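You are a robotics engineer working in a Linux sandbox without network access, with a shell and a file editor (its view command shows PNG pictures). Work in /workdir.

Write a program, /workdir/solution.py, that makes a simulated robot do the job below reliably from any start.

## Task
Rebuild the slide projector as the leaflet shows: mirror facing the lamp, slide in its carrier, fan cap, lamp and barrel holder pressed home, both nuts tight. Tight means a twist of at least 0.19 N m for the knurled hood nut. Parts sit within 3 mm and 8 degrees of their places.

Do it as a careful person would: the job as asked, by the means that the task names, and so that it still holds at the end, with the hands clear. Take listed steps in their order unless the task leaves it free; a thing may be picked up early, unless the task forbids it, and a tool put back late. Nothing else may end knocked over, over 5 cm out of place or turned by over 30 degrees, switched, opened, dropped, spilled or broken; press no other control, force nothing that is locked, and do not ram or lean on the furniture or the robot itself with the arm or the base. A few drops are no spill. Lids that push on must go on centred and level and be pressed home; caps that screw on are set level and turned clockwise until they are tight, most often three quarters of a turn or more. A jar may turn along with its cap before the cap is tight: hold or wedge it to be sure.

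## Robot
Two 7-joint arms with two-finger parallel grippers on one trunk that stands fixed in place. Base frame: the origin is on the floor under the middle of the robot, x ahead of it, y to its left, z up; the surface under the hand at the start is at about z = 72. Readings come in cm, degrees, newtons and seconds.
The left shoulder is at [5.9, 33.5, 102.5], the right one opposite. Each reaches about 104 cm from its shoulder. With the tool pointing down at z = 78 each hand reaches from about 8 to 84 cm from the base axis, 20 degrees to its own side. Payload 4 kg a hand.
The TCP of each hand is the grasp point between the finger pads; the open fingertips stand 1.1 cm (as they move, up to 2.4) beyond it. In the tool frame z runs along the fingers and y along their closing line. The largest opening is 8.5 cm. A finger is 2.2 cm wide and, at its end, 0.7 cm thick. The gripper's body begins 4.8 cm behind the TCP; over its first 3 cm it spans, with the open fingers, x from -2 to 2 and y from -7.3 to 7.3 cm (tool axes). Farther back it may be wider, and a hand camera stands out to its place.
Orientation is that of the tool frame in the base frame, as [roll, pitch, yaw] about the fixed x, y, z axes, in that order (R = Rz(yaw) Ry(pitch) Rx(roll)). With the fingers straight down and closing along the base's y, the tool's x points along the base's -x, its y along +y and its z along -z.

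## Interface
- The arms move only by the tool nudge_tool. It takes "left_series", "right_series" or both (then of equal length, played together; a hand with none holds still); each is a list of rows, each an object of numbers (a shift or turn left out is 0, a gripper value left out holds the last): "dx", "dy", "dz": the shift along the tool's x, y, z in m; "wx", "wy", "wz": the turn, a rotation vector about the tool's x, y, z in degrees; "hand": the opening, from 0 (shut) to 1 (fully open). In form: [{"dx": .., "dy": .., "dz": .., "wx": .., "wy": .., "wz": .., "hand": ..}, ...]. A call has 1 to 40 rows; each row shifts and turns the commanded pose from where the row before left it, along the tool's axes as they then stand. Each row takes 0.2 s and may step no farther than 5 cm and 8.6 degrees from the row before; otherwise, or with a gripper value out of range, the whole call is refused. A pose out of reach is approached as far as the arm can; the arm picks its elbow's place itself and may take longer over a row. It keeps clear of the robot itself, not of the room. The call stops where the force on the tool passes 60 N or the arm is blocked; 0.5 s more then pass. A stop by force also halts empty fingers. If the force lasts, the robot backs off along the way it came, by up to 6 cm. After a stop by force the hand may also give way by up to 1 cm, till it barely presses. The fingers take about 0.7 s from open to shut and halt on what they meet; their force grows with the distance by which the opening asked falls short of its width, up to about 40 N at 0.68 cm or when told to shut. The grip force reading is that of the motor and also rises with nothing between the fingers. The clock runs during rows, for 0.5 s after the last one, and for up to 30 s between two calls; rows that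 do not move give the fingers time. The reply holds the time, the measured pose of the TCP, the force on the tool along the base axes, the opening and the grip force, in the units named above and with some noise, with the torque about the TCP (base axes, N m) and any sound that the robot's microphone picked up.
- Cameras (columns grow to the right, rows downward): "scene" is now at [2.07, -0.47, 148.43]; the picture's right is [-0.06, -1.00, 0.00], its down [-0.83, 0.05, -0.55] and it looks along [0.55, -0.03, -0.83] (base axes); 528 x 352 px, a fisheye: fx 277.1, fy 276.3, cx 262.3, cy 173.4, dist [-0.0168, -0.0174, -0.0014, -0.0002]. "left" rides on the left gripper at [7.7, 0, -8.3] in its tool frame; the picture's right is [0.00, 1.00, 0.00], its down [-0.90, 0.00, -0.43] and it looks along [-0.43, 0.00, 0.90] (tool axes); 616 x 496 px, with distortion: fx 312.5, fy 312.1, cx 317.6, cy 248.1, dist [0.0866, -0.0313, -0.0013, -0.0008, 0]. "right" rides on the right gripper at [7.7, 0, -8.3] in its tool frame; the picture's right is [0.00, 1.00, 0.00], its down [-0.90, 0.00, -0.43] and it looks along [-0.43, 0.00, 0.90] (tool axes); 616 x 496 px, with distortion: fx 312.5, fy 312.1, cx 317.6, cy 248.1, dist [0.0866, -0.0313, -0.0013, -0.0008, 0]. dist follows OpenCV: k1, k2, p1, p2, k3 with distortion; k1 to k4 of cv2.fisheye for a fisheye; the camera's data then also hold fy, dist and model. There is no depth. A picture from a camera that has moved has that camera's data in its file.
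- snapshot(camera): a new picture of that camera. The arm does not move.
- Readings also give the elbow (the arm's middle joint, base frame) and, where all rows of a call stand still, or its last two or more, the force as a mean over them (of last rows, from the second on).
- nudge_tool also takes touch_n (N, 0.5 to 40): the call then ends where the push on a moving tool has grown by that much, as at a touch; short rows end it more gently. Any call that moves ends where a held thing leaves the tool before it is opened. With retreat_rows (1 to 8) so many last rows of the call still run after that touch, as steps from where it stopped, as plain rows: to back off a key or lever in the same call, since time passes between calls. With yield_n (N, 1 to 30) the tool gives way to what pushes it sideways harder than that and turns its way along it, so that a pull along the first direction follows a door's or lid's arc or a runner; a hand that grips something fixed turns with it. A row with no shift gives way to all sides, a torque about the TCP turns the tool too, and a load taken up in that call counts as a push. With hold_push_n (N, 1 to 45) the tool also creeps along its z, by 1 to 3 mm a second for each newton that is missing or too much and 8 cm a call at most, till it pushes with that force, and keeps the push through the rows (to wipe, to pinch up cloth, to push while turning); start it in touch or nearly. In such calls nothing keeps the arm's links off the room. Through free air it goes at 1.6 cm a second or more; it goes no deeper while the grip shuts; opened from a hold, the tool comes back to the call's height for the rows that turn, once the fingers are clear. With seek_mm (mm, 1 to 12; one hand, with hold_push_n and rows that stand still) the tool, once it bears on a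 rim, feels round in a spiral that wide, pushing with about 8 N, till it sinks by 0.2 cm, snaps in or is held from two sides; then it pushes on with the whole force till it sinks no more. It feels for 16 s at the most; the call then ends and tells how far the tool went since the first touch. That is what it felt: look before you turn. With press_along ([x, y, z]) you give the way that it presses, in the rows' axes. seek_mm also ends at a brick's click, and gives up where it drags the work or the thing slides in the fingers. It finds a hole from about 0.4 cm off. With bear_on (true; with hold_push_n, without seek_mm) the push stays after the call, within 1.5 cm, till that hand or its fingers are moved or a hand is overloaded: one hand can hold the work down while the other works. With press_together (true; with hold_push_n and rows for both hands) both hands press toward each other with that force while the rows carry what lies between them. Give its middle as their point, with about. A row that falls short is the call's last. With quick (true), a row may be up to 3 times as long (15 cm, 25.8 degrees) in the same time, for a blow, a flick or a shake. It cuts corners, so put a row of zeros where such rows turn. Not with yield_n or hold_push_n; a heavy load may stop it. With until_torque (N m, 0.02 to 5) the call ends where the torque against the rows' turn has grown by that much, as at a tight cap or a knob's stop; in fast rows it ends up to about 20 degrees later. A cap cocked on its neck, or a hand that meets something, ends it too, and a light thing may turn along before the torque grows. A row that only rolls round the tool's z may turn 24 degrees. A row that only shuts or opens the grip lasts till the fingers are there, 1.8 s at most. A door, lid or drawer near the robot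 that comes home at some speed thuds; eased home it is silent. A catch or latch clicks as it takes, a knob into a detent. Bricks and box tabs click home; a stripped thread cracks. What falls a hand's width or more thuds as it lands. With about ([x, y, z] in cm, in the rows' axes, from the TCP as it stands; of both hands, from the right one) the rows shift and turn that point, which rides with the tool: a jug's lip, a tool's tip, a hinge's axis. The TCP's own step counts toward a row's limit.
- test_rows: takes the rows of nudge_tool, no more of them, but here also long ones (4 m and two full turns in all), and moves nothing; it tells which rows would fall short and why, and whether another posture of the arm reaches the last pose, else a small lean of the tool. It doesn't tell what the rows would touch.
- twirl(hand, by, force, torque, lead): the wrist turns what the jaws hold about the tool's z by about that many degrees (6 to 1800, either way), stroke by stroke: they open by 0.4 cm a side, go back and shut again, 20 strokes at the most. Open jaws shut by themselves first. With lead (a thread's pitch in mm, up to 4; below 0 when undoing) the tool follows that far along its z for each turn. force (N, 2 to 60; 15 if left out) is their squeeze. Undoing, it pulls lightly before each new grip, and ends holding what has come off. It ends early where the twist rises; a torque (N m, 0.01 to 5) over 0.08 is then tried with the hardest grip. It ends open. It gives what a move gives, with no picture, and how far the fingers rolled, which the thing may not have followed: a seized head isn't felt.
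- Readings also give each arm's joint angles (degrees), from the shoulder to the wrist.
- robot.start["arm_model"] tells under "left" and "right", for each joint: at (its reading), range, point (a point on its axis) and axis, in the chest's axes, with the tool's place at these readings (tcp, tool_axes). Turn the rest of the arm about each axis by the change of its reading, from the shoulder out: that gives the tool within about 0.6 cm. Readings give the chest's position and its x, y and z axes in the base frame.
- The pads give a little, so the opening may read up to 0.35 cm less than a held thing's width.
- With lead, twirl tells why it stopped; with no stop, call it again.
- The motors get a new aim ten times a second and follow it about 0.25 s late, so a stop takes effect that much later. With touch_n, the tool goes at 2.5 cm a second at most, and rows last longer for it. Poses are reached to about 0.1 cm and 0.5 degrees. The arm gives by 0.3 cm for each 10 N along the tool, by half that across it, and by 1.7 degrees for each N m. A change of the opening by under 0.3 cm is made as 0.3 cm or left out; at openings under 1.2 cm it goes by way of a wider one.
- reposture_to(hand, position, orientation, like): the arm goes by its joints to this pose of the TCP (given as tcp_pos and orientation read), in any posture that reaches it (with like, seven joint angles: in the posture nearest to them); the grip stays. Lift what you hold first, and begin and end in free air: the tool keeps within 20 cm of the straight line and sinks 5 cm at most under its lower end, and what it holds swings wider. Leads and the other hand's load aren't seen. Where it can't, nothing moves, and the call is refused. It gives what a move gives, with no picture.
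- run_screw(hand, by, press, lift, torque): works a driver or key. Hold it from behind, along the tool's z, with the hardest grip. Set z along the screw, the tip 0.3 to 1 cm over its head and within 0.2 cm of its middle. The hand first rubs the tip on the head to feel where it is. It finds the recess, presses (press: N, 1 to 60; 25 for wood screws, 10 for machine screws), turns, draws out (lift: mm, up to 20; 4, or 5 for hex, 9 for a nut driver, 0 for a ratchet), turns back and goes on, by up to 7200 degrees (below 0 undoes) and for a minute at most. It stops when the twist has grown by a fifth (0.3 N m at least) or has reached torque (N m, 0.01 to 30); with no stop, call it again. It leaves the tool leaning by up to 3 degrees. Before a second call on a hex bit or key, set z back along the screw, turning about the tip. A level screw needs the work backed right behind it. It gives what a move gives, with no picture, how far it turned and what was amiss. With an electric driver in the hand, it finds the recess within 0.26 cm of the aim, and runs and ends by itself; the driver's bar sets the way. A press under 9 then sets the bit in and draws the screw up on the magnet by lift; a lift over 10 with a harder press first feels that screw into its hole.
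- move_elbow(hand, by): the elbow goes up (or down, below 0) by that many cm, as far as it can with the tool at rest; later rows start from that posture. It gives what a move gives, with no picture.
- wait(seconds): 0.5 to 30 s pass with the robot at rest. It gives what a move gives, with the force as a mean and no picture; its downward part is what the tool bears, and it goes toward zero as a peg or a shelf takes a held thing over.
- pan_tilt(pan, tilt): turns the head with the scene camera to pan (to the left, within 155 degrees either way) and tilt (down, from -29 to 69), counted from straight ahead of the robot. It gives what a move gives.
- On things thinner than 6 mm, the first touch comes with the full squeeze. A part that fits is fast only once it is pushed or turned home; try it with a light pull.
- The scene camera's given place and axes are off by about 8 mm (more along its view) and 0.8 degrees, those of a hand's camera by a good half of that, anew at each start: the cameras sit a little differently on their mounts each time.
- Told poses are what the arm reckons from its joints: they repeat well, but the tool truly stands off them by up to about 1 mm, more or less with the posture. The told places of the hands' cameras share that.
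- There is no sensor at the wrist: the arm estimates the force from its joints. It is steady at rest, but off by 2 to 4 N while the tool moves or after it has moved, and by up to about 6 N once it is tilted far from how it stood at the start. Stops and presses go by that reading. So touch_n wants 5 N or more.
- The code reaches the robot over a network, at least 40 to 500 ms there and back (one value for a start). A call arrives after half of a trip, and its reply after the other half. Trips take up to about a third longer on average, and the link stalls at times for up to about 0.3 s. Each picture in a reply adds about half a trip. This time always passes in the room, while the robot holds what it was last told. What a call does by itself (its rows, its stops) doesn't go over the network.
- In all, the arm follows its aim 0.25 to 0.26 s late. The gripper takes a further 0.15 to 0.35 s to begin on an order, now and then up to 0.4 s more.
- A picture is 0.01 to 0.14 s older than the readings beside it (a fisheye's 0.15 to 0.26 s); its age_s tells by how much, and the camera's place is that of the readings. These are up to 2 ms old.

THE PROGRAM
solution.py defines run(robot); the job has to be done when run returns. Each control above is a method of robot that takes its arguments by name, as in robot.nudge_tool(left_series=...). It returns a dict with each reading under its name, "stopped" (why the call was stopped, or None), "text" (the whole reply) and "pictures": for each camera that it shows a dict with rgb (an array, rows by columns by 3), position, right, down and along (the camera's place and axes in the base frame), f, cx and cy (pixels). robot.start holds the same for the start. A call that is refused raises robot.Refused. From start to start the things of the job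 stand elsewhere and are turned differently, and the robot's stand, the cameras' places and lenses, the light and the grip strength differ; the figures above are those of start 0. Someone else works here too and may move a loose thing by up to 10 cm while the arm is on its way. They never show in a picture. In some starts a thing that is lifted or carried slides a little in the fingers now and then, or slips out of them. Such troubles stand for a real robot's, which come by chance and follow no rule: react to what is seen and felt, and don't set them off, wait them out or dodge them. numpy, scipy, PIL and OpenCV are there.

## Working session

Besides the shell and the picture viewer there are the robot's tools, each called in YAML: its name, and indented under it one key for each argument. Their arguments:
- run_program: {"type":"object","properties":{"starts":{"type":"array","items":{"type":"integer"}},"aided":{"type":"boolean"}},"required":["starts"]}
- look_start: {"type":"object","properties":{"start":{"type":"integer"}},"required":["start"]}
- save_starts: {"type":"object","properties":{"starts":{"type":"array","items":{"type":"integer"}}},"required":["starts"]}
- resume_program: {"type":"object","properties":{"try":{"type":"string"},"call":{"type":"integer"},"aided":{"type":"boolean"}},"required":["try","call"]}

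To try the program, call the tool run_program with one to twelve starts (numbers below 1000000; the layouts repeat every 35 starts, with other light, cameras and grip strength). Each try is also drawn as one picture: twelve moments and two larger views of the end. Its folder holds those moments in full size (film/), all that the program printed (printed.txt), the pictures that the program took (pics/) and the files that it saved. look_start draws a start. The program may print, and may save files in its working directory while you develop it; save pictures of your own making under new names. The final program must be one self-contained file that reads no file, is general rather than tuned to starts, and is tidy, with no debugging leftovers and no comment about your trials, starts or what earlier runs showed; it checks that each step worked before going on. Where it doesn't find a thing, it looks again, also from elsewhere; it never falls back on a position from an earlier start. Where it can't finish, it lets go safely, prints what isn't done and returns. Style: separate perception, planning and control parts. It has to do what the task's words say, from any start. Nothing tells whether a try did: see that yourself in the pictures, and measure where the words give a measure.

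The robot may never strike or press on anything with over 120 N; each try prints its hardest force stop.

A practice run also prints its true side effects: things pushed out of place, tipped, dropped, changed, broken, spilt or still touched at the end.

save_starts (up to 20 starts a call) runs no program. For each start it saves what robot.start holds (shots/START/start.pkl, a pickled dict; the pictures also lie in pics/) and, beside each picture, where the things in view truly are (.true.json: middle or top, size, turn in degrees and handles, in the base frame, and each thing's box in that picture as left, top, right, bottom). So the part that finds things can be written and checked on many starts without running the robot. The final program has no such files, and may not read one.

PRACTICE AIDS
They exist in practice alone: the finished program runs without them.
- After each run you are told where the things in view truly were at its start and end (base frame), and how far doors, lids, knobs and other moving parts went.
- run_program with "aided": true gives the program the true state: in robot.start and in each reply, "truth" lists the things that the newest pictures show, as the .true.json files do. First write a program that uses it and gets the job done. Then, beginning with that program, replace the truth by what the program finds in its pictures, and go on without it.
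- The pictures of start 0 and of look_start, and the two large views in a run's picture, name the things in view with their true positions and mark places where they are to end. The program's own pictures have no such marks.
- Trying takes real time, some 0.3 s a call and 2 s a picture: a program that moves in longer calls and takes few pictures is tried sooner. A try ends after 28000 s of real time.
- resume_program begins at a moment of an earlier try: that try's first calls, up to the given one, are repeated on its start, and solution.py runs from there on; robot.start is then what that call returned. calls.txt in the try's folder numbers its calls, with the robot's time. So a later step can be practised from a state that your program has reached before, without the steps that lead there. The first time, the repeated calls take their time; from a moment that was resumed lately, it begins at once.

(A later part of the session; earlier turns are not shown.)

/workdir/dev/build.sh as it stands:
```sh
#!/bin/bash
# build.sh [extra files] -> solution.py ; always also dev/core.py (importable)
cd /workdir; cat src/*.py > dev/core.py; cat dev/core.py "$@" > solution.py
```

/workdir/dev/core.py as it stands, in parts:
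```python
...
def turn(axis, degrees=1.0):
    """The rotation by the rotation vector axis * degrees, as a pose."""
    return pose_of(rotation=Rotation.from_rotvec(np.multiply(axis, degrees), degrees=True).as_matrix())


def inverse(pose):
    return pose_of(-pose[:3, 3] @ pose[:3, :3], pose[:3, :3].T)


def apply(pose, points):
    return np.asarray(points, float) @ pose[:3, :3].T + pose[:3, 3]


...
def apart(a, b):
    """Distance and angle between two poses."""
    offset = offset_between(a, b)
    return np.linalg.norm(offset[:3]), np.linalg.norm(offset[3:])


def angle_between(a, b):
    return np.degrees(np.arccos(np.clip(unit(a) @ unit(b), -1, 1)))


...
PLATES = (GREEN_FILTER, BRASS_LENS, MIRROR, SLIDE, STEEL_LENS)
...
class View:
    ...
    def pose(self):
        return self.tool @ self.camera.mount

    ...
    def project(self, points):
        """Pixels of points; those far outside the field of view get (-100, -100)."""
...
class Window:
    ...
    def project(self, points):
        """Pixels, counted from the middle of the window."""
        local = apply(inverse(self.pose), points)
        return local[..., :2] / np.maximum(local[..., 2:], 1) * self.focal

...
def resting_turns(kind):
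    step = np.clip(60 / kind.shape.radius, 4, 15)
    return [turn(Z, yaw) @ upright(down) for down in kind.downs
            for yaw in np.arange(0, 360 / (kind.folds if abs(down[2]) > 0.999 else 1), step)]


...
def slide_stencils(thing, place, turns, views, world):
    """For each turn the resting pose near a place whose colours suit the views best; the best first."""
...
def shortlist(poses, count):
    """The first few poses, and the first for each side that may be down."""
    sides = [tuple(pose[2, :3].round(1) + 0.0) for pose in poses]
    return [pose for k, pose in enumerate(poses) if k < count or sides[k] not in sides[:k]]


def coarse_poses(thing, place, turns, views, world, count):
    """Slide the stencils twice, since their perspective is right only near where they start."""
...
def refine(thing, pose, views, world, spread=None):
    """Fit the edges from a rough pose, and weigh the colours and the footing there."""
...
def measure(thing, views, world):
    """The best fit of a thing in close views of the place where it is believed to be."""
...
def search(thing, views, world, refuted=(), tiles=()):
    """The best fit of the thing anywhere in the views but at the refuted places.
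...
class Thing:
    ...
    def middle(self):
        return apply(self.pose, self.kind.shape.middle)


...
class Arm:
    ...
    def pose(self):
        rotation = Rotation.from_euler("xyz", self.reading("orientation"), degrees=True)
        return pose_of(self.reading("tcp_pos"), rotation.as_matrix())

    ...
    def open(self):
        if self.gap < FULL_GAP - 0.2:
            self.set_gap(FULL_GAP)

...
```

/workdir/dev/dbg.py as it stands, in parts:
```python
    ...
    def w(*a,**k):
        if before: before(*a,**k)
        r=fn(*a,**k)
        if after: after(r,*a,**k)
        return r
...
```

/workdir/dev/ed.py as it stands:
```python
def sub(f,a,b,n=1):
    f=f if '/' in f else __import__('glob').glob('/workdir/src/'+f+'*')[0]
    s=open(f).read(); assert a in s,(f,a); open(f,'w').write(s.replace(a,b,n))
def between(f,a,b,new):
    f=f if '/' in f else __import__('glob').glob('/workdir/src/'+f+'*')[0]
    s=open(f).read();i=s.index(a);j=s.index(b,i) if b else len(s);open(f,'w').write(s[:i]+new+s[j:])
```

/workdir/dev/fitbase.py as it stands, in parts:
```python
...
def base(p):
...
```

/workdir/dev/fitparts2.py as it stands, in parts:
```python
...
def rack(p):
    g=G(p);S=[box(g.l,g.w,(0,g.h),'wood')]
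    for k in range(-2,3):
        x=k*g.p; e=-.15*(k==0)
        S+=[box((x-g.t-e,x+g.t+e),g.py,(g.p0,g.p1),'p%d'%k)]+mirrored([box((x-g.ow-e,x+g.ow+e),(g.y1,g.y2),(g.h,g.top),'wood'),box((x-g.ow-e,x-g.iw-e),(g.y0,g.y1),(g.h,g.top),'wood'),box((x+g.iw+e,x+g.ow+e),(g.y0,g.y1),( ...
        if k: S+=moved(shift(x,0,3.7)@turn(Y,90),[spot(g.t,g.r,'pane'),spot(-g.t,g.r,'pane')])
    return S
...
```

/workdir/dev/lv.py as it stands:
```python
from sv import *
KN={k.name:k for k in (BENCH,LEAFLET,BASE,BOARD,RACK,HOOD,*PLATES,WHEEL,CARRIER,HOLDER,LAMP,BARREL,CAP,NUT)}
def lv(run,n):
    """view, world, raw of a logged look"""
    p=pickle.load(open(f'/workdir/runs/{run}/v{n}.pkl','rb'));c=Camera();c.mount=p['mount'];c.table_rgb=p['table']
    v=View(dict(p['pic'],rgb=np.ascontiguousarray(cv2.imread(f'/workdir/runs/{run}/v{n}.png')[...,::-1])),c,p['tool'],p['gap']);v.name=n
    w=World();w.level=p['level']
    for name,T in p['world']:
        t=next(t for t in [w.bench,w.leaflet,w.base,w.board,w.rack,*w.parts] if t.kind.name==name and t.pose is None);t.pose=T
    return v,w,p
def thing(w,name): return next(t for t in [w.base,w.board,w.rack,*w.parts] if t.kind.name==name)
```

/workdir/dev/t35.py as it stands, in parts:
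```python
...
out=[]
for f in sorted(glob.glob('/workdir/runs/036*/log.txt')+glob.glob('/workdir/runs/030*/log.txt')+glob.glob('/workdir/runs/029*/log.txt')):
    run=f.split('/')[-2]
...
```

run_program:
  starts: [171,172,173,174,175,176,177,178,179,180,181,182]

```text
start 171: the program ran to its end; ended at 1761 s after 718 calls; force stops 0; side effects: none; picture: runs/040_start171/film.png
truly, at the start (base frame, cm): lamp mirror middle [61.0, 31.6, 75.7], turned -124.0 degrees; brass-framed lens middle [55.9, 23.8, 75.7], turned -124.0 degrees; green heat filter middle [62.8, 34.2, 75.7], turned -124.0 degrees; steel-framed lens middle [57.6, 26.4, 75.7], turned -124.0 degrees; fan wheel middle [46.9, -5.4, 73.2], turned 23.0 degrees; slide carrier middle [71.9, -37.0, 74.3], turned -131.0 degrees; colour slide middle [59.3, 29.0, 75.7], turned -124.0 degrees; lens barrel middle [71.2, 9.5, 74.2], turned -1.0 degrees; lamp hood middle [74.6, 22.5, 76.9], turned -91.0 degrees; fan cap middle [47.3, -15.9, 72.6], turned -57.0 degrees; projector lamp middle [50.8, -34.7, 73.2], turned -67.0 degrees; barrel holder middle [76.5, -11.3, 73.3], turned 134.0 degrees; knurled hood nut middle [58.1, -34.3, 72.7], turned 104.0 degrees; knurled hood nut middle [86.6, -29.1, 72.7], turned 143.0 degrees; lens rack middle [59.3, 29.0, 73.3], turned -124.0 degrees; lock lever middle [54.0, 47.4, 74.1], turned -90.0 degrees
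truly, at the end (base frame, cm): slide carrier middle [59.6, -5.0, 77.3], turned -90.0 degrees; colour slide middle [59.6, -5.0, 78.5], turned -90.0 degrees; lens barrel middle [59.6, -9.9, 78.5], turned -90.0 degrees; lamp hood middle [59.4, 5.9, 79.9], turned -90.0 degrees; barrel holder middle [59.6, -9.4, 78.6], turned -90.0 degrees; knurled hood nut middle [56.1, 12.8, 83.6], turned -52.0 degrees; glass globe middle [56.2, -56.0, 78.8], turned -90.0 degrees; lock lever middle [54.0, 47.4, 74.1], turned -90.0 degrees; lock bolt middle [54.0, 57.4, 74.8], turned -90.0 degrees; globe gasket middle [56.2, -46.2, 74.2], turned -90.0 degrees; lock parts board middle [59.5, 52.5, 72.9], turned -90.0 degrees; wire guard middle [66.0, -51.0, 79.7], turned -90.0 degrees; light base middle [61.8, -71.0, 75.9], turned -90.0 degrees; lens rack middle [59.3, 29.0, 73.3], turned -124.0 degrees; lock plate middle [57.8, 75.0, 76.1], turned -90.0 degrees
The projector is rebuilt.

start 172: the program ran to its end; ended at 1866 s after 635 calls; force stops 0; side effects: none; picture: runs/040_start172/film.png
truly, at the start (base frame, cm): lamp mirror middle [53.2, 28.9, 75.7], turned -107.0 degrees; brass-framed lens middle [50.5, 20.0, 75.7], turned -107.0 degrees; green heat filter middle [54.2, 31.8, 75.7], turned -107.0 degrees; steel-framed lens middle [51.4, 22.9, 75.7], turned -107.0 degrees; fan wheel middle [75.0, -16.9, 73.2], turned 165.0 degrees; slide carrier middle [48.5, -32.6, 74.3], turned 90.0 degrees; colour slide middle [52.3, 25.9, 75.7], turned -107.0 degrees; lens barrel middle [80.0, 2.4, 74.2], turned -75.0 degrees; lamp hood middle [80.4, 26.8, 76.9], turned -172.0 degrees; fan cap middle [48.6, 9.9, 72.6], turned -38.0 degrees; projector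 lamp middle [76.3, -10.7, 73.2], turned -174.0 degrees; barrel holder middle [83.4, -40.5, 73.3], turned -2.0 degrees; knurled hood nut middle [65.0, -32.5, 73.7], turned -32.0 degrees; knurled hood nut middle [51.8, -41.7, 72.7], turned -174.0 degrees; projector base middle [59.3, -3.3, 77.9], turned -90.0 degrees; lens rack middle [52.3, 25.9, 73.3], turned -107.0 degrees
truly, at the end (base frame, cm): green heat filter middle [59.5, -4.9, 78.5], turned -90.0 degrees; steel-framed lens middle [59.5, -7.1, 78.5], turned -90.0 degrees; slide carrier middle [59.5, -10.0, 77.3], turned 90.0 degrees; colour slide middle [59.5, -10.0, 78.5], turned -90.0 degrees; lens barrel middle [59.4, -15.0, 78.5], turned -90.0 degrees; lamp hood middle [59.5, 0.9, 79.9], turned -90.0 degrees; barrel holder middle [59.5, -14.4, 78.6], turned -90.0 degrees; knurled hood nut middle [56.1, 7.8, 83.6], turned -53.0 degrees; knurled hood nut middle [62.9, 7.8, 83.6], turned 118.0 degrees; glass globe middle [56.2, -61.0, 78.8], turned -90.0 degrees; lock bolt middle [54.0, 52.4, 74.8], turned -90.0 degrees; lock lever middle [54.0, 42.3, 74.1], turned -90.0 degrees; globe gasket middle [56.2, -51.2, 74.2], turned -90.0 degrees; lock parts board middle [59.5, 47.5, 72.9], turned -90.0 degrees; wire guard middle [66.0, -56.0, 79.7], turned -90.0 degrees; lock plate middle [57.8, 70.0, 76.1], turned -90.0 degrees
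The projector is rebuilt.

start 173: the program ran to its end; ended at 1660 s after 701 calls; force stops 0; side effects: none; picture: runs/040_start173/film.png
truly, at the start (base frame, cm): lamp mirror middle [51.1, 30.7, 75.7], turned -89.0 degrees; brass-framed lens middle [51.4, 21.4, 75.7], turned -89.0 degrees; green heat filter middle [51.0, 33.8, 75.7], turned -89.0 degrees; steel-framed lens middle [51.3, 24.5, 75.7], turned -89.0 degrees; fan wheel middle [58.4, -18.2, 74.2], turned 149.0 degrees; slide carrier middle [77.4, -38.6, 74.3], turned 109.0 degrees; colour slide middle [51.2, 27.6, 75.7], turned -89.0 degrees; lens barrel middle [77.9, 7.9, 74.2], turned 149.0 degrees; lamp hood middle [76.0, 27.4, 76.9], turned -83.0 degrees; fan cap middle [61.1, -25.0, 73.6], turned 142.0 degrees; projector lamp middle [71.3, -35.6, 73.2], turned 153.0 degrees; barrel holder middle [79.3, -2.5, 72.7], turned 25.0 degrees; knurled hood nut middle [45.4, -31.7, 72.7], turned 48.0 degrees; knurled hood nut middle [72.7, -9.8, 72.7], turned 7.0 degrees; projector base middle [59.3, 1.7, 77.9], turned -90.0 degrees; projector parts board middle [68.6, -23.8, 73.4], turned -89.0 degrees
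truly, at the end (base frame, cm): slide carrier middle [59.5, -5.0, 77.3], turned -90.0 degrees; lens barrel middle [59.6, -9.9, 78.5], turned -90.0 degrees; lamp hood middle [59.5, 6.0, 79.9], turned -90.0 degrees; barrel holder middle [59.5, -9.4, 78.6], turned -90.0 degrees; knurled hood nut middle [56.1, 12.8, 83.6], turned -8.0 degrees; glass globe middle [56.2, -56.0, 78.8], turned -90.0 degrees; lock lever middle [54.0, 47.3, 74.1], turned -90.0 degrees; lock bolt middle [54.0, 57.4, 74.8], turned -90.0 degrees; globe gasket middle [56.2, -46.2, 74.2], turned -90.0 degrees; lock parts board middle [59.5, 52.5, 72.9], turned -90.0 degrees; wire guard middle [66.0, -51.0, 79.7], turned -90.0 degrees; lens rack middle [51.2, 27.6, 73.3], turned -89.0 degrees; light base middle [61.8, -71.0, 75.9], turned -90.0 degrees; lock plate middle [57.8, 75.0, 76.1], turned -90.0 degrees
Setback: the fingers met something above the hood.
Setback: the fingers met something above the hood.
The projector is rebuilt.

start 174: the program ran to its end; ended at 1873 s after 657 calls; force stops 0; side effects: none; picture: runs/040_start174/film.png
truly, at the start (base frame, cm): lamp mirror middle [51.3, 20.7, 75.7], turned -116.0 degrees; brass-framed lens middle [47.2, 12.3, 75.7], turned -116.0 degrees; green heat filter middle [52.7, 23.4, 75.7], turned -116.0 degrees; steel-framed lens middle [48.6, 15.1, 75.7], turned -116.0 degrees; fan wheel middle [68.3, -9.6, 73.2], turned 56.0 degrees; slide carrier middle [80.8, -41.7, 74.3], turned -165.0 degrees; colour slide middle [49.9, 17.9, 75.7], turned -116.0 degrees; lens barrel middle [46.6, -51.6, 74.2], turned -24.0 degrees; lamp hood middle [67.2, 16.7, 76.9], turned 94.0 degrees; fan cap middle [44.8, -10.7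, 72.6], turned 2.0 degrees; projector lamp middle [65.7, -51.7, 73.2], turned -11.0 degrees; barrel holder middle [72.6, -50.1, 72.7], turned 97.0 degrees; knurled hood nut middle [68.0, -16.7, 72.7], turned -57.0 degrees; knurled hood nut middle [37.7, -28.8, 72.7], turned 116.0 degrees; lens rack middle [49.9, 17.9, 73.3], turned -116.0 degrees; lock lever middle [49.0, 32.4, 74.1], turned -90.0 degrees
truly, at the end (base frame, cm): colour slide middle [54.6, -20.0, 78.5], turned -90.0 degrees; lens barrel middle [54.4, -24.8, 78.5], turned -90.0 degrees; lamp hood middle [54.6, -9.0, 79.9], turned -90.0 degrees; barrel holder middle [54.5, -24.4, 78.6], turned -90.0 degrees; knurled hood nut middle [51.1, -2.2, 83.6], turned -66.0 degrees; lock bolt middle [49.0, 42.4, 74.8], turned -90.0 degrees; globe gasket middle [51.2, -61.2, 74.2], turned -90.0 degrees; lock plate middle [52.8, 60.0, 76.1], turned -90.0 degrees; glass globe middle [51.2, -71.0, 78.8], turned -90.0 degrees; lock lever middle [49.0, 32.4, 74.1], turned -90.0 degrees; lock parts board middle [54.5, 37.5, 72.9], turned -90.0 degrees; post cap middle [54.5, 31.5, 73.6], turned -90.0 degrees; wire guard middle [61.0, -66.0, 79.7], turned -90.0 degrees; projector parts board middle [61.0, -39.2, 73.4], turned -90.0 degrees; lock cover middle [67.2, 63.0, 75.9], turned -90.0 degrees; steel lock wheel middle [50.0, 79.0, 74.0], turned -150.0 degrees
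The projector is rebuilt.

start 175: the program ran to its end; ended at 1601 s after 639 calls; force stops 0; side effects: none; picture: runs/040_start175/film.png
truly, at the start (base frame, cm): lamp mirror middle [43.8, 28.8, 75.7], turned -107.0 degrees; brass-framed lens middle [41.1, 19.9, 75.7], turned -107.0 degrees; green heat filter middle [44.7, 31.7, 75.7], turned -107.0 degrees; steel-framed lens middle [42.0, 22.8, 75.7], turned -107.0 degrees; fan wheel middle [36.1, -10.6, 73.2], turned -65.0 degrees; slide carrier middle [68.8, -4.4, 74.3], turned -172.0 degrees; colour slide middle [42.9, 25.8, 75.7], turned -107.0 degrees; lens barrel middle [67.8, -11.8, 74.2], turned -144.0 degrees; lamp hood middle [75.1, 28.9, 76.9], turned 149.0 degrees; fan cap middle [45.2, -20.4, 72.6], turned -110.0 degrees; projector lamp middle [43.0, -25.0, 73.2], turned 151.0 degrees; barrel holder middle [56.6, -40.2, 73.3], turned -90.0 degrees; knurled hood nut middle [65.5, -30.9, 73.7], turned 98.0 degrees; knurled hood nut middle [59.4, -25.4, 73.7], turned -86.0 degrees; post cap middle [54.5, 41.5, 73.6], turned -90.0 degrees; lock lever middle [49.0, 42.3, 74.1], turned -90.0 degrees
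truly, at the end (base frame, cm): steel-framed lens middle [54.5, -7.1, 78.5], turned -90.0 degrees; slide carrier middle [54.5, -10.0, 77.3], turned -90.0 degrees; colour slide middle [54.5, -10.0, 78.5], turned -90.0 degrees; lens barrel middle [54.6, -14.9, 78.5], turned -90.0 degrees; lamp hood middle [54.5, 1.0, 79.9], turned -90.0 degrees; barrel holder middle [54.5, -14.4, 78.6], turned -90.0 degrees; knurled hood nut middle [57.9, 7.8, 83.6], turned 14.0 degrees; knurled hood nut middle [51.1, 7.8, 83.6], turned -96.0 degrees; glass globe middle [51.2, -61.0, 78.8], turned -90.0 degrees; lock bolt middle [49.0, 52.4, 74.8], turned -90.0 degrees; globe gasket middle [51.2, -51.2, 74.2], turned -90.0 degrees; lock lever middle [49.0, 42.3, 74.1], turned -90.0 degrees; lock parts board middle [54.5, 47.5, 72.9], turned -90.0 degrees; wire guard middle [61.0, -56.0, 79.7], turned -90.0 degrees; lens rack middle [42.9, 25.8, 73.3], turned -107.0 degrees; lock plate middle [52.8, 70.0, 76.1], turned -90.0 degrees
The projector is rebuilt.

start 176: the program ran to its end; ended at 1769 s after 683 calls; force stops 0; side effects: none; picture: runs/040_start176/film.png
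truly, at the start (base frame, cm): lamp mirror middle [58.0, 37.0, 75.7], turned -116.0 degrees; brass-framed lens middle [54.0, 28.7, 75.7], turned -116.0 degrees; green heat filter middle [59.4, 39.8, 75.7], turned -116.0 degrees; steel-framed lens middle [55.3, 31.5, 75.7], turned -116.0 degrees; fan wheel middle [73.9, 12.1, 73.2], turned -134.0 degrees; slide carrier middle [48.4, -24.0, 74.3], turned 99.0 degrees; colour slide middle [56.7, 34.3, 75.7], turned -116.0 degrees; lens barrel middle [66.3, -17.3, 75.2], turned -35.0 degrees; lamp hood middle [79.3, 35.0, 76.9], turned 109.0 degrees; fan cap middle [43.1, 17.4, 72.6], turned 21.0 degrees; projector lamp middle [81.1, -27.3, 73.2], turned 95.0 degrees; barrel holder middle [67.8, -6.7, 72.7], turned -4.0 degrees; knurled hood nut middle [34.2, -8.7, 72.7], turned -31.0 degrees; projector base middle [59.3, 6.7, 77.9], turned -90.0 degrees; lock lever middle [54.0, 52.3, 74.1], turned -90.0 degrees; projector parts board middle [67.1, -21.0, 73.4], turned -90.0 degrees
truly, at the end (base frame, cm): slide carrier middle [59.5, 0.0, 77.3], turned 90.0 degrees; colour slide middle [59.5, 0.0, 78.5], turned -90.0 degrees; lens barrel middle [59.4, -4.8, 78.5], turned -90.0 degrees; lamp hood middle [59.6, 11.0, 79.9], turned -90.0 degrees; barrel holder middle [59.5, -4.4, 78.6], turned -90.0 degrees; knurled hood nut middle [56.1, 17.8, 83.6], turned 179.0 degrees; glass globe middle [56.2, -51.0, 78.8], turned -90.0 degrees; lock lever middle [54.0, 52.3, 74.1], turned -90.0 degrees; lock bolt middle [54.0, 62.4, 74.8], turned -90.0 degrees; globe gasket middle [56.2, -41.2, 74.2], turned -90.0 degrees; lock parts board middle [59.5, 57.5, 72.9], turned -90.0 degrees; wire guard middle [66.0, -46.0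, 79.7], turned -90.0 degrees; lens rack middle [56.7, 34.3, 73.3], turned -116.0 degrees; light base middle [61.8, -66.0, 75.9], turned -90.0 degrees; light parts board middle [61.2, -66.0, 73.6], turned -90.0 degrees
The projector is rebuilt.

start 177: the program ran to its end; ended at 1579 s after 666 calls; force stops 0; side effects: none; picture: runs/040_start177/film.png
truly, at the start (base frame, cm): lamp mirror middle [50.8, 23.2, 75.7], turned -85.0 degrees; brass-framed lens middle [51.6, 13.9, 75.7], turned -85.0 degrees; green heat filter middle [50.6, 26.3, 75.7], turned -85.0 degrees; steel-framed lens middle [51.4, 17.0, 75.7], turned -85.0 degrees; fan wheel middle [46.1, -42.3, 73.2], turned 136.0 degrees; slide carrier middle [40.1, -36.2, 74.3], turned -90.0 degrees; colour slide middle [51.1, 20.1, 75.7], turned -85.0 degrees; lens barrel middle [75.8, -30.8, 75.6], turned -96.0 degrees; lamp hood middle [75.6, 20.0, 76.9], turned 62.0 degrees; fan cap middle [43.1, -26.5, 72.6], turned 106.0 degrees; projector lamp middle [69.9, -14.9, 73.2], turned -171.0 degrees; barrel holder middle [69.7, -44.3, 73.5], turned -65.0 degrees; knurled hood nut middle [77.5, -18.7, 72.7], turned -16.0 degrees; knurled hood nut middle [59.6, -33.2, 73.7], turned -152.0 degrees; lens rack middle [51.1, 20.1, 73.3], turned -85.0 degrees; lock lever middle [54.0, 37.4, 74.1], turned -90.0 degrees
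truly, at the end (base frame, cm): colour slide middle [59.6, -15.1, 78.5], turned -90.0 degrees; lens barrel middle [59.5, -19.9, 78.5], turned -90.0 degrees; lamp hood middle [59.6, -4.1, 79.9], turned -90.0 degrees; barrel holder middle [59.5, -19.4, 78.6], turned -90.0 degrees; lock bolt middle [54.0, 47.4, 74.8], turned -90.0 degrees; glass globe middle [56.2, -66.0, 78.8], turned -90.0 degrees; globe gasket middle [56.2, -56.2, 74.2], turned -90.0 degrees; lock lever middle [54.0, 37.4, 74.1], turned -90.0 degrees; lock parts board middle [59.5, 42.5, 72.9], turned -90.0 degrees; lock plate middle [57.8, 65.0, 76.1], turned -90.0 degrees; wire guard middle [66.0, -61.0, 79.7], turned -90.0 degrees; lens rack middle [51.1, 20.1, 73.3], turned -85.0 degrees
The projector is rebuilt.

start 178: the program ran to its end; ended at 2021 s after 759 calls; force stops 0; side effects: none; picture: runs/040_start178/film.png
truly, at the start (base frame, cm): lamp mirror middle [53.1, 40.3, 75.7], turned -106.0 degrees; brass-framed lens middle [50.5, 31.4, 75.7], turned -106.0 degrees; green heat filter middle [54.0, 43.3, 75.7], turned -106.0 degrees; steel-framed lens middle [51.4, 34.3, 75.7], turned -106.0 degrees; fan wheel middle [41.3, -16.9, 73.2], turned 102.0 degrees; slide carrier middle [41.4, 4.2, 74.3], turned 158.0 degrees; colour slide middle [52.2, 37.3, 75.7], turned -106.0 degrees; lens barrel middle [57.0, -20.9, 75.2], turned -152.0 degrees; lamp hood middle [73.3, 17.6, 76.9], turned 98.0 degrees; fan cap middle [69.0, 3.3, 72.6], turned -88.0 degrees; projector lamp middle [66.1, -22.0, 74.2], turned -108.0 degrees; barrel holder middle [75.7, 2.2, 72.7], turned 97.0 degrees; knurled hood nut middle [82.2, -28.0, 72.7], turned -95.0 degrees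; knurled hood nut middle [76.1, -6.4, 72.7], turned 164.0 degrees; projector parts board middle [65.2, -20.2, 73.4], turned -94.0 degrees; projector base middle [59.3, 6.7, 77.9], turned -90.0 degrees
truly, at the end (base frame, cm): slide carrier middle [59.5, 0.0, 77.3], turned 90.0 degrees; lens barrel middle [59.4, -4.9, 78.5], turned -90.0 degrees; lamp hood middle [59.5, 11.0, 79.9], turned -90.0 degrees; barrel holder middle [59.5, -4.4, 78.6], turned -90.0 degrees; glass globe middle [56.2, -51.0, 78.8], turned -90.0 degrees; lock lever middle [54.0, 52.3, 74.1], turned -90.0 degrees; lock bolt middle [54.0, 62.4, 74.8], turned -90.0 degrees; globe gasket middle [56.2, -41.2, 74.2], turned -90.0 degrees; lens rack middle [52.2, 37.3, 73.3], turned -106.0 degrees; lock parts board middle [59.5, 57.5, 72.9], turned -90.0 degrees; wire guard middle [66.0, -46.0, 79.7], turned -90.0 degrees; light base middle [61.8, -66.0, 75.9], turned -90.0 degrees; light parts board middle [61.2, -66.0, 73.6], turned -90.0 degrees
Setback: the hood nut slipped from the fingers.
Setback: the hood nut is not in the fingers.
The projector is rebuilt.

start 179: the program ran to its end; ended at 1676 s after 667 calls; force stops 0; side effects: none; picture: runs/040_start179/film.png
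truly, at the start (base frame, cm): lamp mirror middle [51.2, 38.2, 75.7], turned -120.0 degrees; brass-framed lens middle [46.5, 30.2, 75.7], turned -120.0 degrees; green heat filter middle [52.7, 40.9, 75.7], turned -120.0 degrees; steel-framed lens middle [48.1, 32.9, 75.7], turned -120.0 degrees; fan wheel middle [66.1, -31.0, 73.2], turned 24.0 degrees; slide carrier middle [59.6, -31.2, 74.3], turned 152.0 degrees; colour slide middle [49.6, 35.5, 75.7], turned -120.0 degrees; lens barrel middle [74.4, 6.9, 74.2], turned -50.0 degrees; lamp hood middle [74.3, 30.3, 76.9], turned 106.0 degrees; fan cap middle [78.8, -4.9, 72.6], turned -159.0 degrees; projector lamp middle [69.5, -4.5, 73.2], turned 85.0 degrees; barrel holder middle [77.9, -17.5, 73.7], turned 27.0 degrees; knurled hood nut middle [56.1, -25.1, 73.7], turned 97.0 degrees; knurled hood nut middle [58.0, -12.6, 73.7], turned -86.0 degrees; lens rack middle [49.6, 35.5, 73.3], turned -120.0 degrees; lock lever middle [54.0, 52.4, 74.1], turned -90.0 degrees
truly, at the end (base frame, cm): slide carrier middle [59.5, 0.0, 77.3], turned -90.0 degrees; colour slide middle [59.5, 0.0, 78.5], turned -90.0 degrees; lens barrel middle [59.4, -4.9, 78.5], turned -90.0 degrees; lamp hood middle [59.5, 11.0, 79.9], turned -90.0 degrees; barrel holder middle [59.5, -4.4, 78.6], turned -90.0 degrees; knurled hood nut middle [56.1, 17.8, 83.6], turned -81.0 degrees; glass globe middle [56.2, -51.0, 78.8], turned -90.0 degrees; lock lever middle [54.0, 52.4, 74.1], turned -90.0 degrees; globe gasket middle [56.2, -41.2, 74.2], turned -90.0 degrees; lens rack middle [49.6, 35.5, 73.3], turned -120.0 degrees; lock bolt middle [54.0, 62.4, 74.8], turned -90.0 degrees; lock parts board middle [59.5, 57.5, 72.9],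 turned -90.0 degrees; wire guard middle [66.0, -46.0, 79.7], turned -90.0 degrees; light base middle [61.8, -66.0, 75.9], turned -90.0 degrees; light parts board middle [61.2, -66.0, 73.6], turned -90.0 degrees
The projector is rebuilt.

start 180: the program ran to its end; ended at 1650 s after 639 calls; force stops 0; side effects: none; picture: runs/040_start180/film.png
truly, at the start (base frame, cm): lamp mirror middle [53.8, 29.8, 75.7], turned -105.0 degrees; brass-framed lens middle [51.4, 20.8, 75.7], turned -105.0 degrees; green heat filter middle [54.7, 32.8, 75.7], turned -105.0 degrees; steel-framed lens middle [52.2, 23.8, 75.7], turned -105.0 degrees; fan wheel middle [60.3, -41.4, 73.2], turned 175.0 degrees; slide carrier middle [41.8, -29.0, 74.3], turned 72.0 degrees; colour slide middle [53.0, 26.8, 75.7], turned -105.0 degrees; lens barrel middle [43.6, -7.5, 74.2], turned -175.0 degrees; lamp hood middle [67.3, 25.3, 76.9], turned -91.0 degrees; fan cap middle [54.5, -23.9, 73.6], turned -111.0 degrees; projector lamp middle [47.0, -41.0, 73.2], turned 73.0 degrees; barrel holder middle [72.5, -14.1, 72.7], turned 156.0 degrees; knurled hood nut middle [66.6, -1.1, 72.7], turned 111.0 degrees; knurled hood nut middle [43.5, -21.4, 72.7], turned -24.0 degrees; projector base middle [54.3, -3.2, 77.9], turned -90.0 degrees; lock lever middle [49.0, 42.4, 74.1], turned -90.0 degrees
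truly, at the end (base frame, cm): slide carrier middle [54.5, -10.0, 77.3], turned 90.0 degrees; colour slide middle [54.5, -10.0, 78.5], turned -90.0 degrees; lens barrel middle [54.4, -14.8, 78.5], turned -90.0 degrees; lamp hood middle [54.5, 1.0, 79.9], turned -90.0 degrees; barrel holder middle [54.5, -14.4, 78.6], turned -90.0 degrees; knurled hood nut middle [51.1, 7.8, 83.6], turned 76.0 degrees; knurled hood nut middle [57.9, 7.8, 83.6], turned -40.0 degrees; glass globe middle [51.2, -61.0, 78.8], turned -90.0 degrees; lock bolt middle [49.0, 52.4, 74.8], turned -90.0 degrees; globe gasket middle [51.2, -51.2, 74.2], turned -90.0 degrees; lock lever middle [49.0, 42.4, 74.1], turned -90.0 degrees; post cap middle [54.5, 41.5, 73.6], turned -90.0 degrees; lock parts board middle [54.5, 47.5, 72.9], turned -90.0 degrees; wire guard middle [61.0, -56.0, 79.7], turned -90.0 degrees; lock plate middle [52.8, 70.0, 76.1], turned -90.0 degrees; lens rack middle [53.0, 26.8, 73.3], turned -105.0 degrees
Setback: the hood nut is not in the fingers.
The projector is rebuilt.

start 181: the program ran to its end; ended at 1642 s after 680 calls; force stops 0; side effects: none; picture: runs/040_start181/film.png
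truly, at the start (base frame, cm): lamp mirror middle [56.4, 20.4, 75.7], turned -83.0 degrees; brass-framed lens middle [57.5, 11.2, 75.7], turned -83.0 degrees; green heat filter middle [56.0, 23.5, 75.7], turned -83.0 degrees; steel-framed lens middle [57.1, 14.3, 75.7], turned -83.0 degrees; fan wheel middle [76.2, -18.4, 73.2], turned -82.0 degrees; slide carrier middle [53.9, -0.8, 74.3], turned 151.0 degrees; colour slide middle [56.8, 17.3, 75.7], turned -83.0 degrees; lens barrel middle [78.2, -5.9, 74.2], turned -39.0 degrees; lamp hood middle [92.5, 20.7, 76.9], turned -15.0 degrees; fan cap middle [50.8, -33.3, 72.6], turned 163.0 degrees; projector lamp middle [54.8, -40.0, 73.2], turned 150.0 degrees; barrel holder middle [69.8, -47.3, 72.7], turned -110.0 degrees; knurled hood nut middle [72.3, -41.6, 73.7], turned -69.0 degrees; knurled hood nut middle [86.2, -48.3, 72.7], turned -141.0 degrees; lens rack middle [56.8, 17.3, 73.3], turned -83.0 degrees; projector base middle [64.3, -8.3, 77.9], turned -90.0 degrees
truly, at the end (base frame, cm): slide carrier middle [64.6, -15.0, 77.3], turned -90.0 degrees; colour slide middle [64.6, -15.0, 78.5], turned -90.0 degrees; lens barrel middle [64.6, -19.8, 78.5], turned -90.0 degrees; lamp hood middle [64.5, -4.0, 79.9], turned -90.0 degrees; barrel holder middle [64.5, -19.4, 78.6], turned -90.0 degrees; knurled hood nut middle [67.9, 2.8, 83.6], turned 86.0 degrees; knurled hood nut middle [61.1, 2.8, 83.6], turned 36.0 degrees; lock bolt middle [59.0, 47.4, 74.8], turned -90.0 degrees; glass globe middle [61.2, -66.0, 78.8], turned -90.0 degrees; globe gasket middle [61.2, -56.2, 74.2], turned -90.0 degrees; lock lever middle [59.0, 37.3, 74.1], turned -90.0 degrees; lock plate middle [62.8, 65.0,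 76.1], turned -90.0 degrees; lock parts board middle [64.5, 42.5, 72.9], turned -90.0 degrees; post cap middle [64.5, 36.5, 73.6], turned -90.0 degrees; wire guard middle [71.0, -61.0, 79.7], turned -90.0 degrees
The projector is rebuilt.

start 182: the program ran to its end; ended at 1543 s after 667 calls; force stops 0; side effects: none; picture: runs/040_start182/film.png
truly, at the start (base frame, cm): lamp mirror middle [54.9, 38.2, 75.7], turned -101.0 degrees; brass-framed lens middle [53.1, 29.0, 75.7], turned -101.0 degrees; green heat filter middle [55.5, 41.2, 75.7], turned -101.0 degrees; steel-framed lens middle [53.7, 32.1, 75.7], turned -101.0 degrees; fan wheel middle [57.3, -31.1, 73.2], turned -65.0 degrees; slide carrier middle [72.4, 12.9, 74.3], turned 127.0 degrees; colour slide middle [54.3, 35.1, 75.7], turned -101.0 degrees; lens barrel middle [65.8, -4.9, 74.2], turned -82.0 degrees; lamp hood middle [73.0, 39.2, 76.9], turned 5.0 degrees; fan cap middle [65.7, 1.0, 72.6], turned 103.0 degrees; projector lamp middle [71.4, -6.7, 73.2], turned 86.0 degrees; barrel holder middle [55.9, -16.8, 73.7], turned 25.0 degrees; knurled hood nut middle [70.8, -28.8, 73.2], turned 179.0 degrees; knurled hood nut middle [66.2, -17.1, 73.7], turned -61.0 degrees; lock lever middle [49.0, 52.3, 74.1], turned -90.0 degrees; lens rack middle [54.3, 35.1, 73.3], turned -101.0 degrees
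truly, at the end (base frame, cm): steel-framed lens middle [54.5, 3.0, 78.5], turned -90.0 degrees; slide carrier middle [54.5, 0.0, 77.3], turned 90.0 degrees; colour slide middle [54.5, 0.1, 78.5], turned -90.0 degrees; lens barrel middle [54.4, -4.8, 78.5], turned -90.0 degrees; lamp hood middle [54.4, 11.0, 79.9], turned -90.0 degrees; barrel holder middle [54.5, -4.4, 78.6], turned -90.0 degrees; knurled hood nut middle [51.0, 17.8, 83.6], turned -160.0 degrees; knurled hood nut middle [57.8, 17.8, 83.6], turned 6.0 degrees; glass globe middle [51.2, -51.0, 78.8], turned -90.0 degrees; lock lever middle [49.0, 52.3, 74.1], turned -90.0 degrees; globe gasket middle [51.2, -41.2, 74.2], turned -90.0 degrees; lock bolt middle [49.0, 62.4, 74.8], turned -90.0 degrees; wire guard middle [61.0, -46.0, 79.7], turned -90.0 degrees; lock parts board middle [54.5, 57.5, 72.9], turned -90.0 degrees; light base middle [56.8, -66.0, 75.9], turned -90.0 degrees; lens rack middle [54.3, 35.2, 73.3], turned -101.0 degrees
The projector is rebuilt.
```

```bash
cd /workdir && n=$(grep -m1 "met something above the hood" runs/040_start173/log.txt | sed 's/\[\([0-9]*\) .*/\1/'); awk -F'[][ ]' -v a=$((n-14)) -v b=$((n+36)) '$2>=a && $2<=b' runs/040_start173/log.txt | cut -c1-215 | grep -v "repost"; grep -h "SETBACK" runs/040_start*/log.txt | sed 's/.*SETBACK//' | sort | uniq -c; grep -c Traceback runs/040_start*/log.txt | grep -v ":0"
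```

```text
[336 627]   base sup 0.69 seen 6819 col 0.00 ft 1.0 m 0.34 [ 0.02  0.   -0.01 -0.01  0.    0.01]
[336 627]  located steel-framed lens [ 59.55  -2.17  78.43  -0.     0.   -90.26] off goal [ 0.03 -0.04 -0.03] 0.1 
[336 627] == hood real 608
[342 638]   refine [339, 342] sup 0.68 seen 3168 col 0.74 ft 1.0 m 0.73 [ 0.04  0.08 -0.01  0.52  0.06  0.2 ]
[342 638]   near sup 0.68 seen 3142 col 0.74 ft 1.0 m 0.73 [ 76.05  27.38  72.03   0.09  -0.12 -83.5 ]
[342 638]  located hood [ 76.04  27.38  72.03  -0.     0.   -83.5 ] off goal [16.49 21.33 -2.92] 6.7 
[342 638]  plan True ('left', np.float64(1.1), np.float64(5.6), 'lean 0 cam -0.0 hd 6', 'lean 0 cam -0.0 hd -0')
[342 638]  - grasp
[345 647]   refine [345] sup 0.72 seen 1749 col 0.74 ft 1.0 m 0.77 [-0.02  0.01 -0.    0.35 -0.01 -0.07]
[346 648]     l nudge_ 1  d [0. 0. 0.] miss [-0.05  0.01 -0.01 -0.28 -0.23  0.  ] F [-0.7 -0.4 -0.1] gap 6.85 
[347 651]     l nudge_ 4 {'touch_n': 12} d [ 0.   -0.04 -4.84] miss [-0.04 -0.01 -0.04 -0.29 -0.13  0.07] F [ 0.6 -1.1  0.1] gap 6.85 
[348 653]     l nudge_ 5 {'touch_n': 7} d [ 0.03 -0.04 -0.33] miss [-0.01 -0.05  0.83  0.21 -0.08  0.27] F [ 0.3 -0.6  0. ] gap 6.85 the force on the tool changed by as much as was asked; the c
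[348 653] !! SETBACK the fingers met something above the hood
[348 653]  - clear_hand
[349 654]     l nudge_ 3  d [0.   0.08 4.  ] miss [ 0.    0.08  0.   -0.09 -0.11 -0.  ] F [ 0.4 -1.1 -1.2] gap 6.85 
[349 654] == hood real 625
[350 655]     l nudge_ 1  d [0.01 0.01 0.  ] miss [ 0.01  0.09  0.   -0.09 -0.11 -0.  ] F [ 0.6 -1.1 -1. ] gap 8.53 
[351 656]     l nudge_ 2  d [1.68 0.84 4.56] miss [ 0.    0.11 -0.08 -0.1   0.   -0.21] F [ 0.5 -0.3 -1.3] gap 8.53 
[356 663]   refine [353, 356] sup 0.27 seen 2769 col 0.12 ft 1.0 m 0.16 [ 0.48  0.17 -0.08 -0.36 -0.09 -0.06]
[356 663]   near sup 0.58 seen 2508 col 0.71 ft 1.0 m 0.63 [75.77 34.26 72.01  0.35 -0.44 96.44]
[356 663]  located hood [75.77 34.22 72.01  0.   -0.   96.44] off goal [16.22 28.18 -2.94] 173.4 
[356 663]  plan True ('left', np.float64(1.0), np.float64(5.6), 'lean 0 cam +0.0 hd 6', 'lean 0 cam +0.0 hd 180')
[356 663]  - grasp
[359 671]   refine [359] sup 0.67 seen 1756 col 0.66 ft 1.0 m 0.72 [-0.04  0.05  0.04  0.03 -0.03  0.03]
[360 672]     l nudge_ 1  d [ 0.   -0.01  0.  ] miss [ 0.01 -0.02 -0.01  0.09  0.11 -0.14] F [0.3 0.7 0.2] gap 6.85 
[361 674]     l nudge_ 4 {'touch_n': 12} d [-0.03  0.07 -4.56] miss [ 0.01 -0.    0.18 -0.    0.   -0.16] F [-2.1 -0.2  2.4] gap 6.85 
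[362 676]     l nudge_ 5 {'touch_n': 7} d [ 0.01  0.02 -0.04] miss [ 0.02  0.02  1.34 -0.59 -0.17 -0.36] F [-1.   0.3  1.2] gap 6.85 the force on the tool changed by as much as was asked; the c
[362 676] !! SETBACK the fingers met something above the hood
[362 676]  - clear_hand
[363 677]     l nudge_ 3  d [-0.05 -0.05  3.89] miss [-0.05 -0.05 -0.11  0.4   0.04  0.5 ] F [-0.2 -0.6 -1.4] gap 6.85 
[363 677] == hood real 642
[364 678]     l nudge_ 1  d [0.   0.   0.01] miss [-0.05 -0.05 -0.1   0.4   0.04  0.5 ] F [-0.2 -0.7 -1. ] gap 8.53 
[365 679]     l nudge_ 2  d [ 1.86 -0.88  4.14] miss [-0.04 -0.11 -0.03  0.7   0.3   0.57] F [-0.4 -0.3 -1. ] gap 8.53 
[370 687]   refine [367, 370] sup 0.66 seen 3083 col 0.72 ft 1.0 m 0.71 [-0.03  0.03  0.06 -0.17 -0.02 -0.02]
[370 687]   near sup 0.69 seen 3202 col 0.77 ft 1.0 m 0.75 [ 75.74  34.25  72.06  -0.08  -0.09 -83.57]
[370 687]  located hood [ 75.74  34.26  72.06  -0.    -0.   -83.57] off goal [16.2  28.2  -2.89] 6.6 
[370 687]  plan True ('left', np.float64(0.7), np.float64(5.6), 'lean 0 cam +0.0 hd 6', 'lean 0 cam -0.0 hd -0')
[370 687]  - grasp
[373 697]   refine [373] sup 0.72 seen 1745 col 0.72 ft 1.0 m 0.77 [-0.01  0.01 -0.04  0.4   0.01 -0.11]
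[374 698]     l nudge_ 1  d [0. 0. 0.] miss [-0.02 -0.   -0.02  0.1   0.01  0.07] F [-0.2 -0.8 -0.2] gap 6.85 
[375 701]     l nudge_ 4 {'touch_n': 12} d [-0.01 -0.01 -4.87] miss [-0.02  0.01 -0.05  0.1   0.01  0.18] F [0.  0.  0.3] gap 6.85 
[376 702]     l nudge_ 5 {'touch_n': 7} d [ 0.03  0.04 -1.18] miss [ 0.01  0.05 -0.03  0.09  0.11  0.18] F [ 0.   0.1 -0.1] gap 6.85 
[377 704]     l nudge_ 1  d [0.   0.   0.04] miss [0.01 0.05 0.01 0.09 0.11 0.18] F [-0.6  0.   1.3] gap 5.61 
[378 708]     l nudge_ 5 {'touch_n': 14} d [-0.07 -0.12  6.89] miss [-0.06 -0.07 -0.1   0.08  0.21  0.08] F [-2.  -0.4 -2.4] gap 5.61 
[380 708]   hand v380 sup 0.67 seen 2047 col 0.00 ft 1.0 m 0.33 [0.   0.05 0.   0.03 0.07 0.07] 
[380 708]  - insert
[381 710]     l nudge_ 3  d [-6.03  0.02  7.52] miss [-0.03  0.01 -0.02  0.    0.    0.  ] F [-1.1  0.6 -2.8] gap 5.61 
[382 712]     l nudge_ 8  d [-10.24 -28.12   0.  ] miss [-0.02  0.03 -0.02 -0.1  -0.11  0.12] F [ 0.  -0.6 -1.9] gap 5.61 
[384 713]   hand v384 sup 0.61 seen 2089 col 0.00 ft 1.0 m 0.30 [ 0.02 -0.02  0.01  0.27  0.08  0.05] 
[384 713]   base sup 0.76 seen 570 col 0.00 ft 1.0 m 0.34 [-0.06 -0.09  0.01 -0.    0.   -0.01]
      2  the fingers met something above the hood
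      2  the hood nut is not in the fingers
      1  the hood nut slipped from the fingers
      3  the robot refused a move (it found no way there; nothing moved)
```

```bash
cd /workdir/dev && cp core.py core_040.py && cat > e6.py <<'E'
from ed import *
sub('40','''    """The first few poses, and the first for each side that may be down."""
    sides = [tuple(pose[2, :3].round(1) + 0.0) for pose in poses]
''','''    """The first few poses, and the first for each side that may be down and for either way round."""
    sides = [(*pose[2, :3].round(1) + 0.0, (pose[:2, :3] * poses[0][:2, :3]).sum() > 0) for pose in poses]
''')
E
python3 e6.py && ./build.sh dev/dbg.py && cat > t36.py <<'E'
from lv import *
import core,re,random
def f_(f): return 'sup %.2f m %.2f'%(f.support,f.merit)
new=core.shortlist
def old(poses,count):
    sides=[tuple(pose[2,:3].round(1)+0.0) for pose in poses]
    return [pose for k,pose in enumerate(poses) if k<count or sides[k] not in sides[:k]]
def case(run,ns,name):
    V=[lv(run,n)[0] for n in ns];w=lv(run,ns[-1])[1]
    c=[q for q in w.parts if q.kind.name==name and q.pose is not None]
    t=min(c,key=lambda q:np.linalg.norm(V[0].project(q.middle)-V[0].centre))
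    for q in w.parts:
        if q.pose is not None and (abs(apply(inverse(w.base.pose),q.middle)[:2])<(15,5.6)).all(): q.carrier=w.base
        if q.pose is not None and q.kind in PLATES and (abs(apply(inverse(w.rack.pose),q.middle)[:2])<(8,3)).all(): q.carrier=w.rack
    if t.carrier: return
    R=[]
    for s in (old,new):
        core.shortlist=s;t0=time.time();R.append((measure(t,V,w),time.time()-t0))
    (a,ta),(b,tb)=R
    d=np.linalg.norm(apply(a.pose,t.kind.shape.middle)-apply(b.pose,t.kind.shape.middle));ang=angle_between(a.pose[:3,2],b.pose[:3,2]) if t.kind.folds>2 else min(apart(a.pose@k,b.pose)[1] for k in t.kind.alike)
    if d>0.1 or ang>4 or a.convinces!=b.convinces: print(run,ns,name,f_(a),'|',f_(b),'d %.2f ang %.0f'%(d,ang),flush=True)
    return ta,tb
case('040_start173',[353,356],'hood')
T=[]
for f in sorted(glob.glob('/workdir/runs/040*/log.txt'))[int(sys.argv[1])::2]:
    run=f.split('/')[-2];name=None;seen=set()
    for l in open(f):
        m=re.search(r'== (.*) real',l)
        if m: name=m.group(1);first=True
        m=re.search(r'refine \[(\d+), (\d+)\]',l)
        if m and name and m.group(1) not in seen:
            seen.add(m.group(1));r=case(run,[int(m.group(1)),int(m.group(2))],name)
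            if r: T.append(r)
print(len(T),np.mean(T,0))
E
(OMP_NUM_THREADS=1 python3 t36.py 0 > o1.txt 2>&1 &  OMP_NUM_THREADS=1 python3 t36.py 1 > o2.txt 2>&1; wait); cat o1.txt o2.txt
```

```text
69 [0.734534   0.79314578]
70 [0.66802353 0.71368843]
```

```bash
cd /workdir/dev && cat > t37.py <<'E'
from lv import *
import core
run='040_start173';V=[lv(run,n)[0] for n in (353,356)];w=lv(run,356)[1];t=thing(w,'hood')
foot=np.r_[t.middle[:2],w.level]
ps=slide_stencils(t,foot,resting_turns(t.kind),V,w)
def d(p): return apply(p,t.kind.shape.middle).round(1),p[2,:3].round(1),round(np.degrees(np.arctan2(p[1,0],p[0,0])))
for p in shortlist(ps,8): print(d(p))
print()
for p in coarse_poses(t,foot,resting_turns(t.kind),V,w,5):
    f=refine(t,p,V,w);print(d(p),'->',d(f.pose),'%.2f %.2f'%(f.support,f.merit))
f=measure(t,V,w);print(d(f.pose),f.support)
E
python3 t37.py
```

```text
(array([76. , 33.8, 76.8]), array([0., 0., 1.]), 98)
(array([76. , 33.8, 76.8]), array([0., 0., 1.]), 92)
(array([76. , 33.8, 76.8]), array([0., 0., 1.]), 103)
(array([75.5, 34.3, 76.8]), array([0., 0., 1.]), -83)
(array([76. , 34.3, 76.8]), array([0., 0., 1.]), -88)
(array([75.5, 33.8, 76.8]), array([0., 0., 1.]), 87)
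(array([76. , 34.3, 76.8]), array([0., 0., 1.]), -78)
(array([76. , 33.8, 76.8]), array([0., 0., 1.]), 108)
(array([76. , 34.3, 76.8]), array([ 0., -1.,  0.]), 98)
(array([76. , 34.3, 76.8]), array([0., 1., 0.]), -83)
(array([77.3, 34.3, 76.8]), array([0., 1., 0.]), 98)
(array([77.3, 34.3, 76.8]), array([ 0., -1.,  0.]), -83)

(array([75.5, 34.6, 76.8]), array([0., 0., 1.]), -83) -> (array([75.7, 34.6, 76.7]), array([0., 0., 1.]), -83) 0.52 0.55
(array([75.5, 34.6, 76.8]), array([0., 0., 1.]), -88) -> (array([75.7, 34.6, 76.7]), array([0., 0., 1.]), -83) 0.52 0.55
(array([75.5, 34.6, 76.8]), array([0., 0., 1.]), -78) -> (array([75.7, 34.6, 76.8]), array([ 0., -0.,  1.]), -82) 0.38 0.38
(array([75.9, 33.3, 76.8]), array([0., 0., 1.]), 98) -> (array([75.9, 33.3, 76.9]), array([ 0., -0.,  1.]), 97) 0.52 0.56
(array([75.9, 33.3, 76.8]), array([0., 0., 1.]), 92) -> (array([75.9, 33.3, 76.9]), array([ 0., -0.,  1.]), 97) 0.52 0.56
(array([75.1, 35.5, 76.8]), array([ 0., -1.,  0.]), 98) -> (array([74.8, 36.2, 77.2]), array([ 0. , -1. ,  0.1]), 96) 0.33 0.36
(array([75.5, 35.1, 76.8]), array([0., 1., 0.]), -83) -> (array([75.5, 34.7, 77.3]), array([ 0. ,  1. , -0.1]), -84) 0.40 0.42
(array([76.8, 35.1, 76.8]), array([0., 1., 0.]), 98) -> (array([77. , 34.6, 77.1]), array([ 0. ,  1. , -0.1]), 96) 0.35 0.37
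(array([76.8, 35.1, 76.8]), array([ 0., -1.,  0.]), -83) -> (array([77. , 34.5, 77.1]), array([-0. , -1. , -0.1]), -84) 0.35 0.37
(array([75.8, 34.2, 76.9]), array([ 0., -0.,  1.]), 96) 0.5829419075845759
```

```bash
cd /workdir && cp dev/src_040/40_search.py src/40_search.py && dev/build.sh dev/dbg.py && sed -n '/^def hood_solids/,/^def /p' src/20_shapes.py && cd dev && cat > t38.py <<'E'
from lv import *
import re
out=[]
for f in sorted(glob.glob('/workdir/runs/040*/log.txt')+glob.glob('/workdir/runs/036*/log.txt')+glob.glob('/workdir/runs/030*/log.txt')):
    run=f.split('/')[-2];s=open(f).read();s=s[s.index('== hood real'):] if '== hood real' in s else ''
    m=re.search(r'refine \[(\d+), (\d+)\]',s)
    if not m: continue
    ns=[int(m.group(1)),int(m.group(2))];V=[lv(run,n)[0] for n in ns];w=lv(run,ns[1])[1];t=thing(w,'hood')
    a=measure(t,V,w);b=refine(t,a.pose@turn(Z,180),V,w)
    out.append((round(a.merit-b.merit,2),run,'%.2f %.2f | %.2f %.2f'%(a.support,a.colours,b.support,b.colours)))
for o in sorted(out)[:8]+sorted(out)[-2:]: print(o)
print(len(out))
E
python3 t38.py
```

```text
def hood_solids():
    return ([box(9.42, 4.88, (0, 7.83), "teal"), box((-2.03, 3.55), 1.97, (7.83, 9.8), "chimney")]
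            + mirrored([disc(7.83, 0.33, at=(-6.72, POST_Y))]) + facing_x(9.42, 3.6, [disc(0, 1.7)]))


def nut_solids():
(np.float64(0.03), '036_start163', '0.68 0.77 | 0.65 0.73')
(np.float64(0.04), '030_start148', '0.71 0.76 | 0.67 0.72')
(np.float64(0.04), '030_start157', '0.70 0.80 | 0.67 0.76')
(np.float64(0.04), '036_start169', '0.75 0.80 | 0.71 0.75')
(np.float64(0.04), '040_start174', '0.70 0.74 | 0.66 0.69')
(np.float64(0.05), '036_start159', '0.74 0.81 | 0.69 0.76')
(np.float64(0.05), '040_start176', '0.70 0.80 | 0.66 0.76')
(np.float64(0.05), '040_start178', '0.69 0.73 | 0.64 0.69')
(np.float64(0.1), '030_start155', '0.81 0.81 | 0.71 0.77')
(np.float64(0.1), '040_start177', '0.80 0.82 | 0.71 0.78')
36
```

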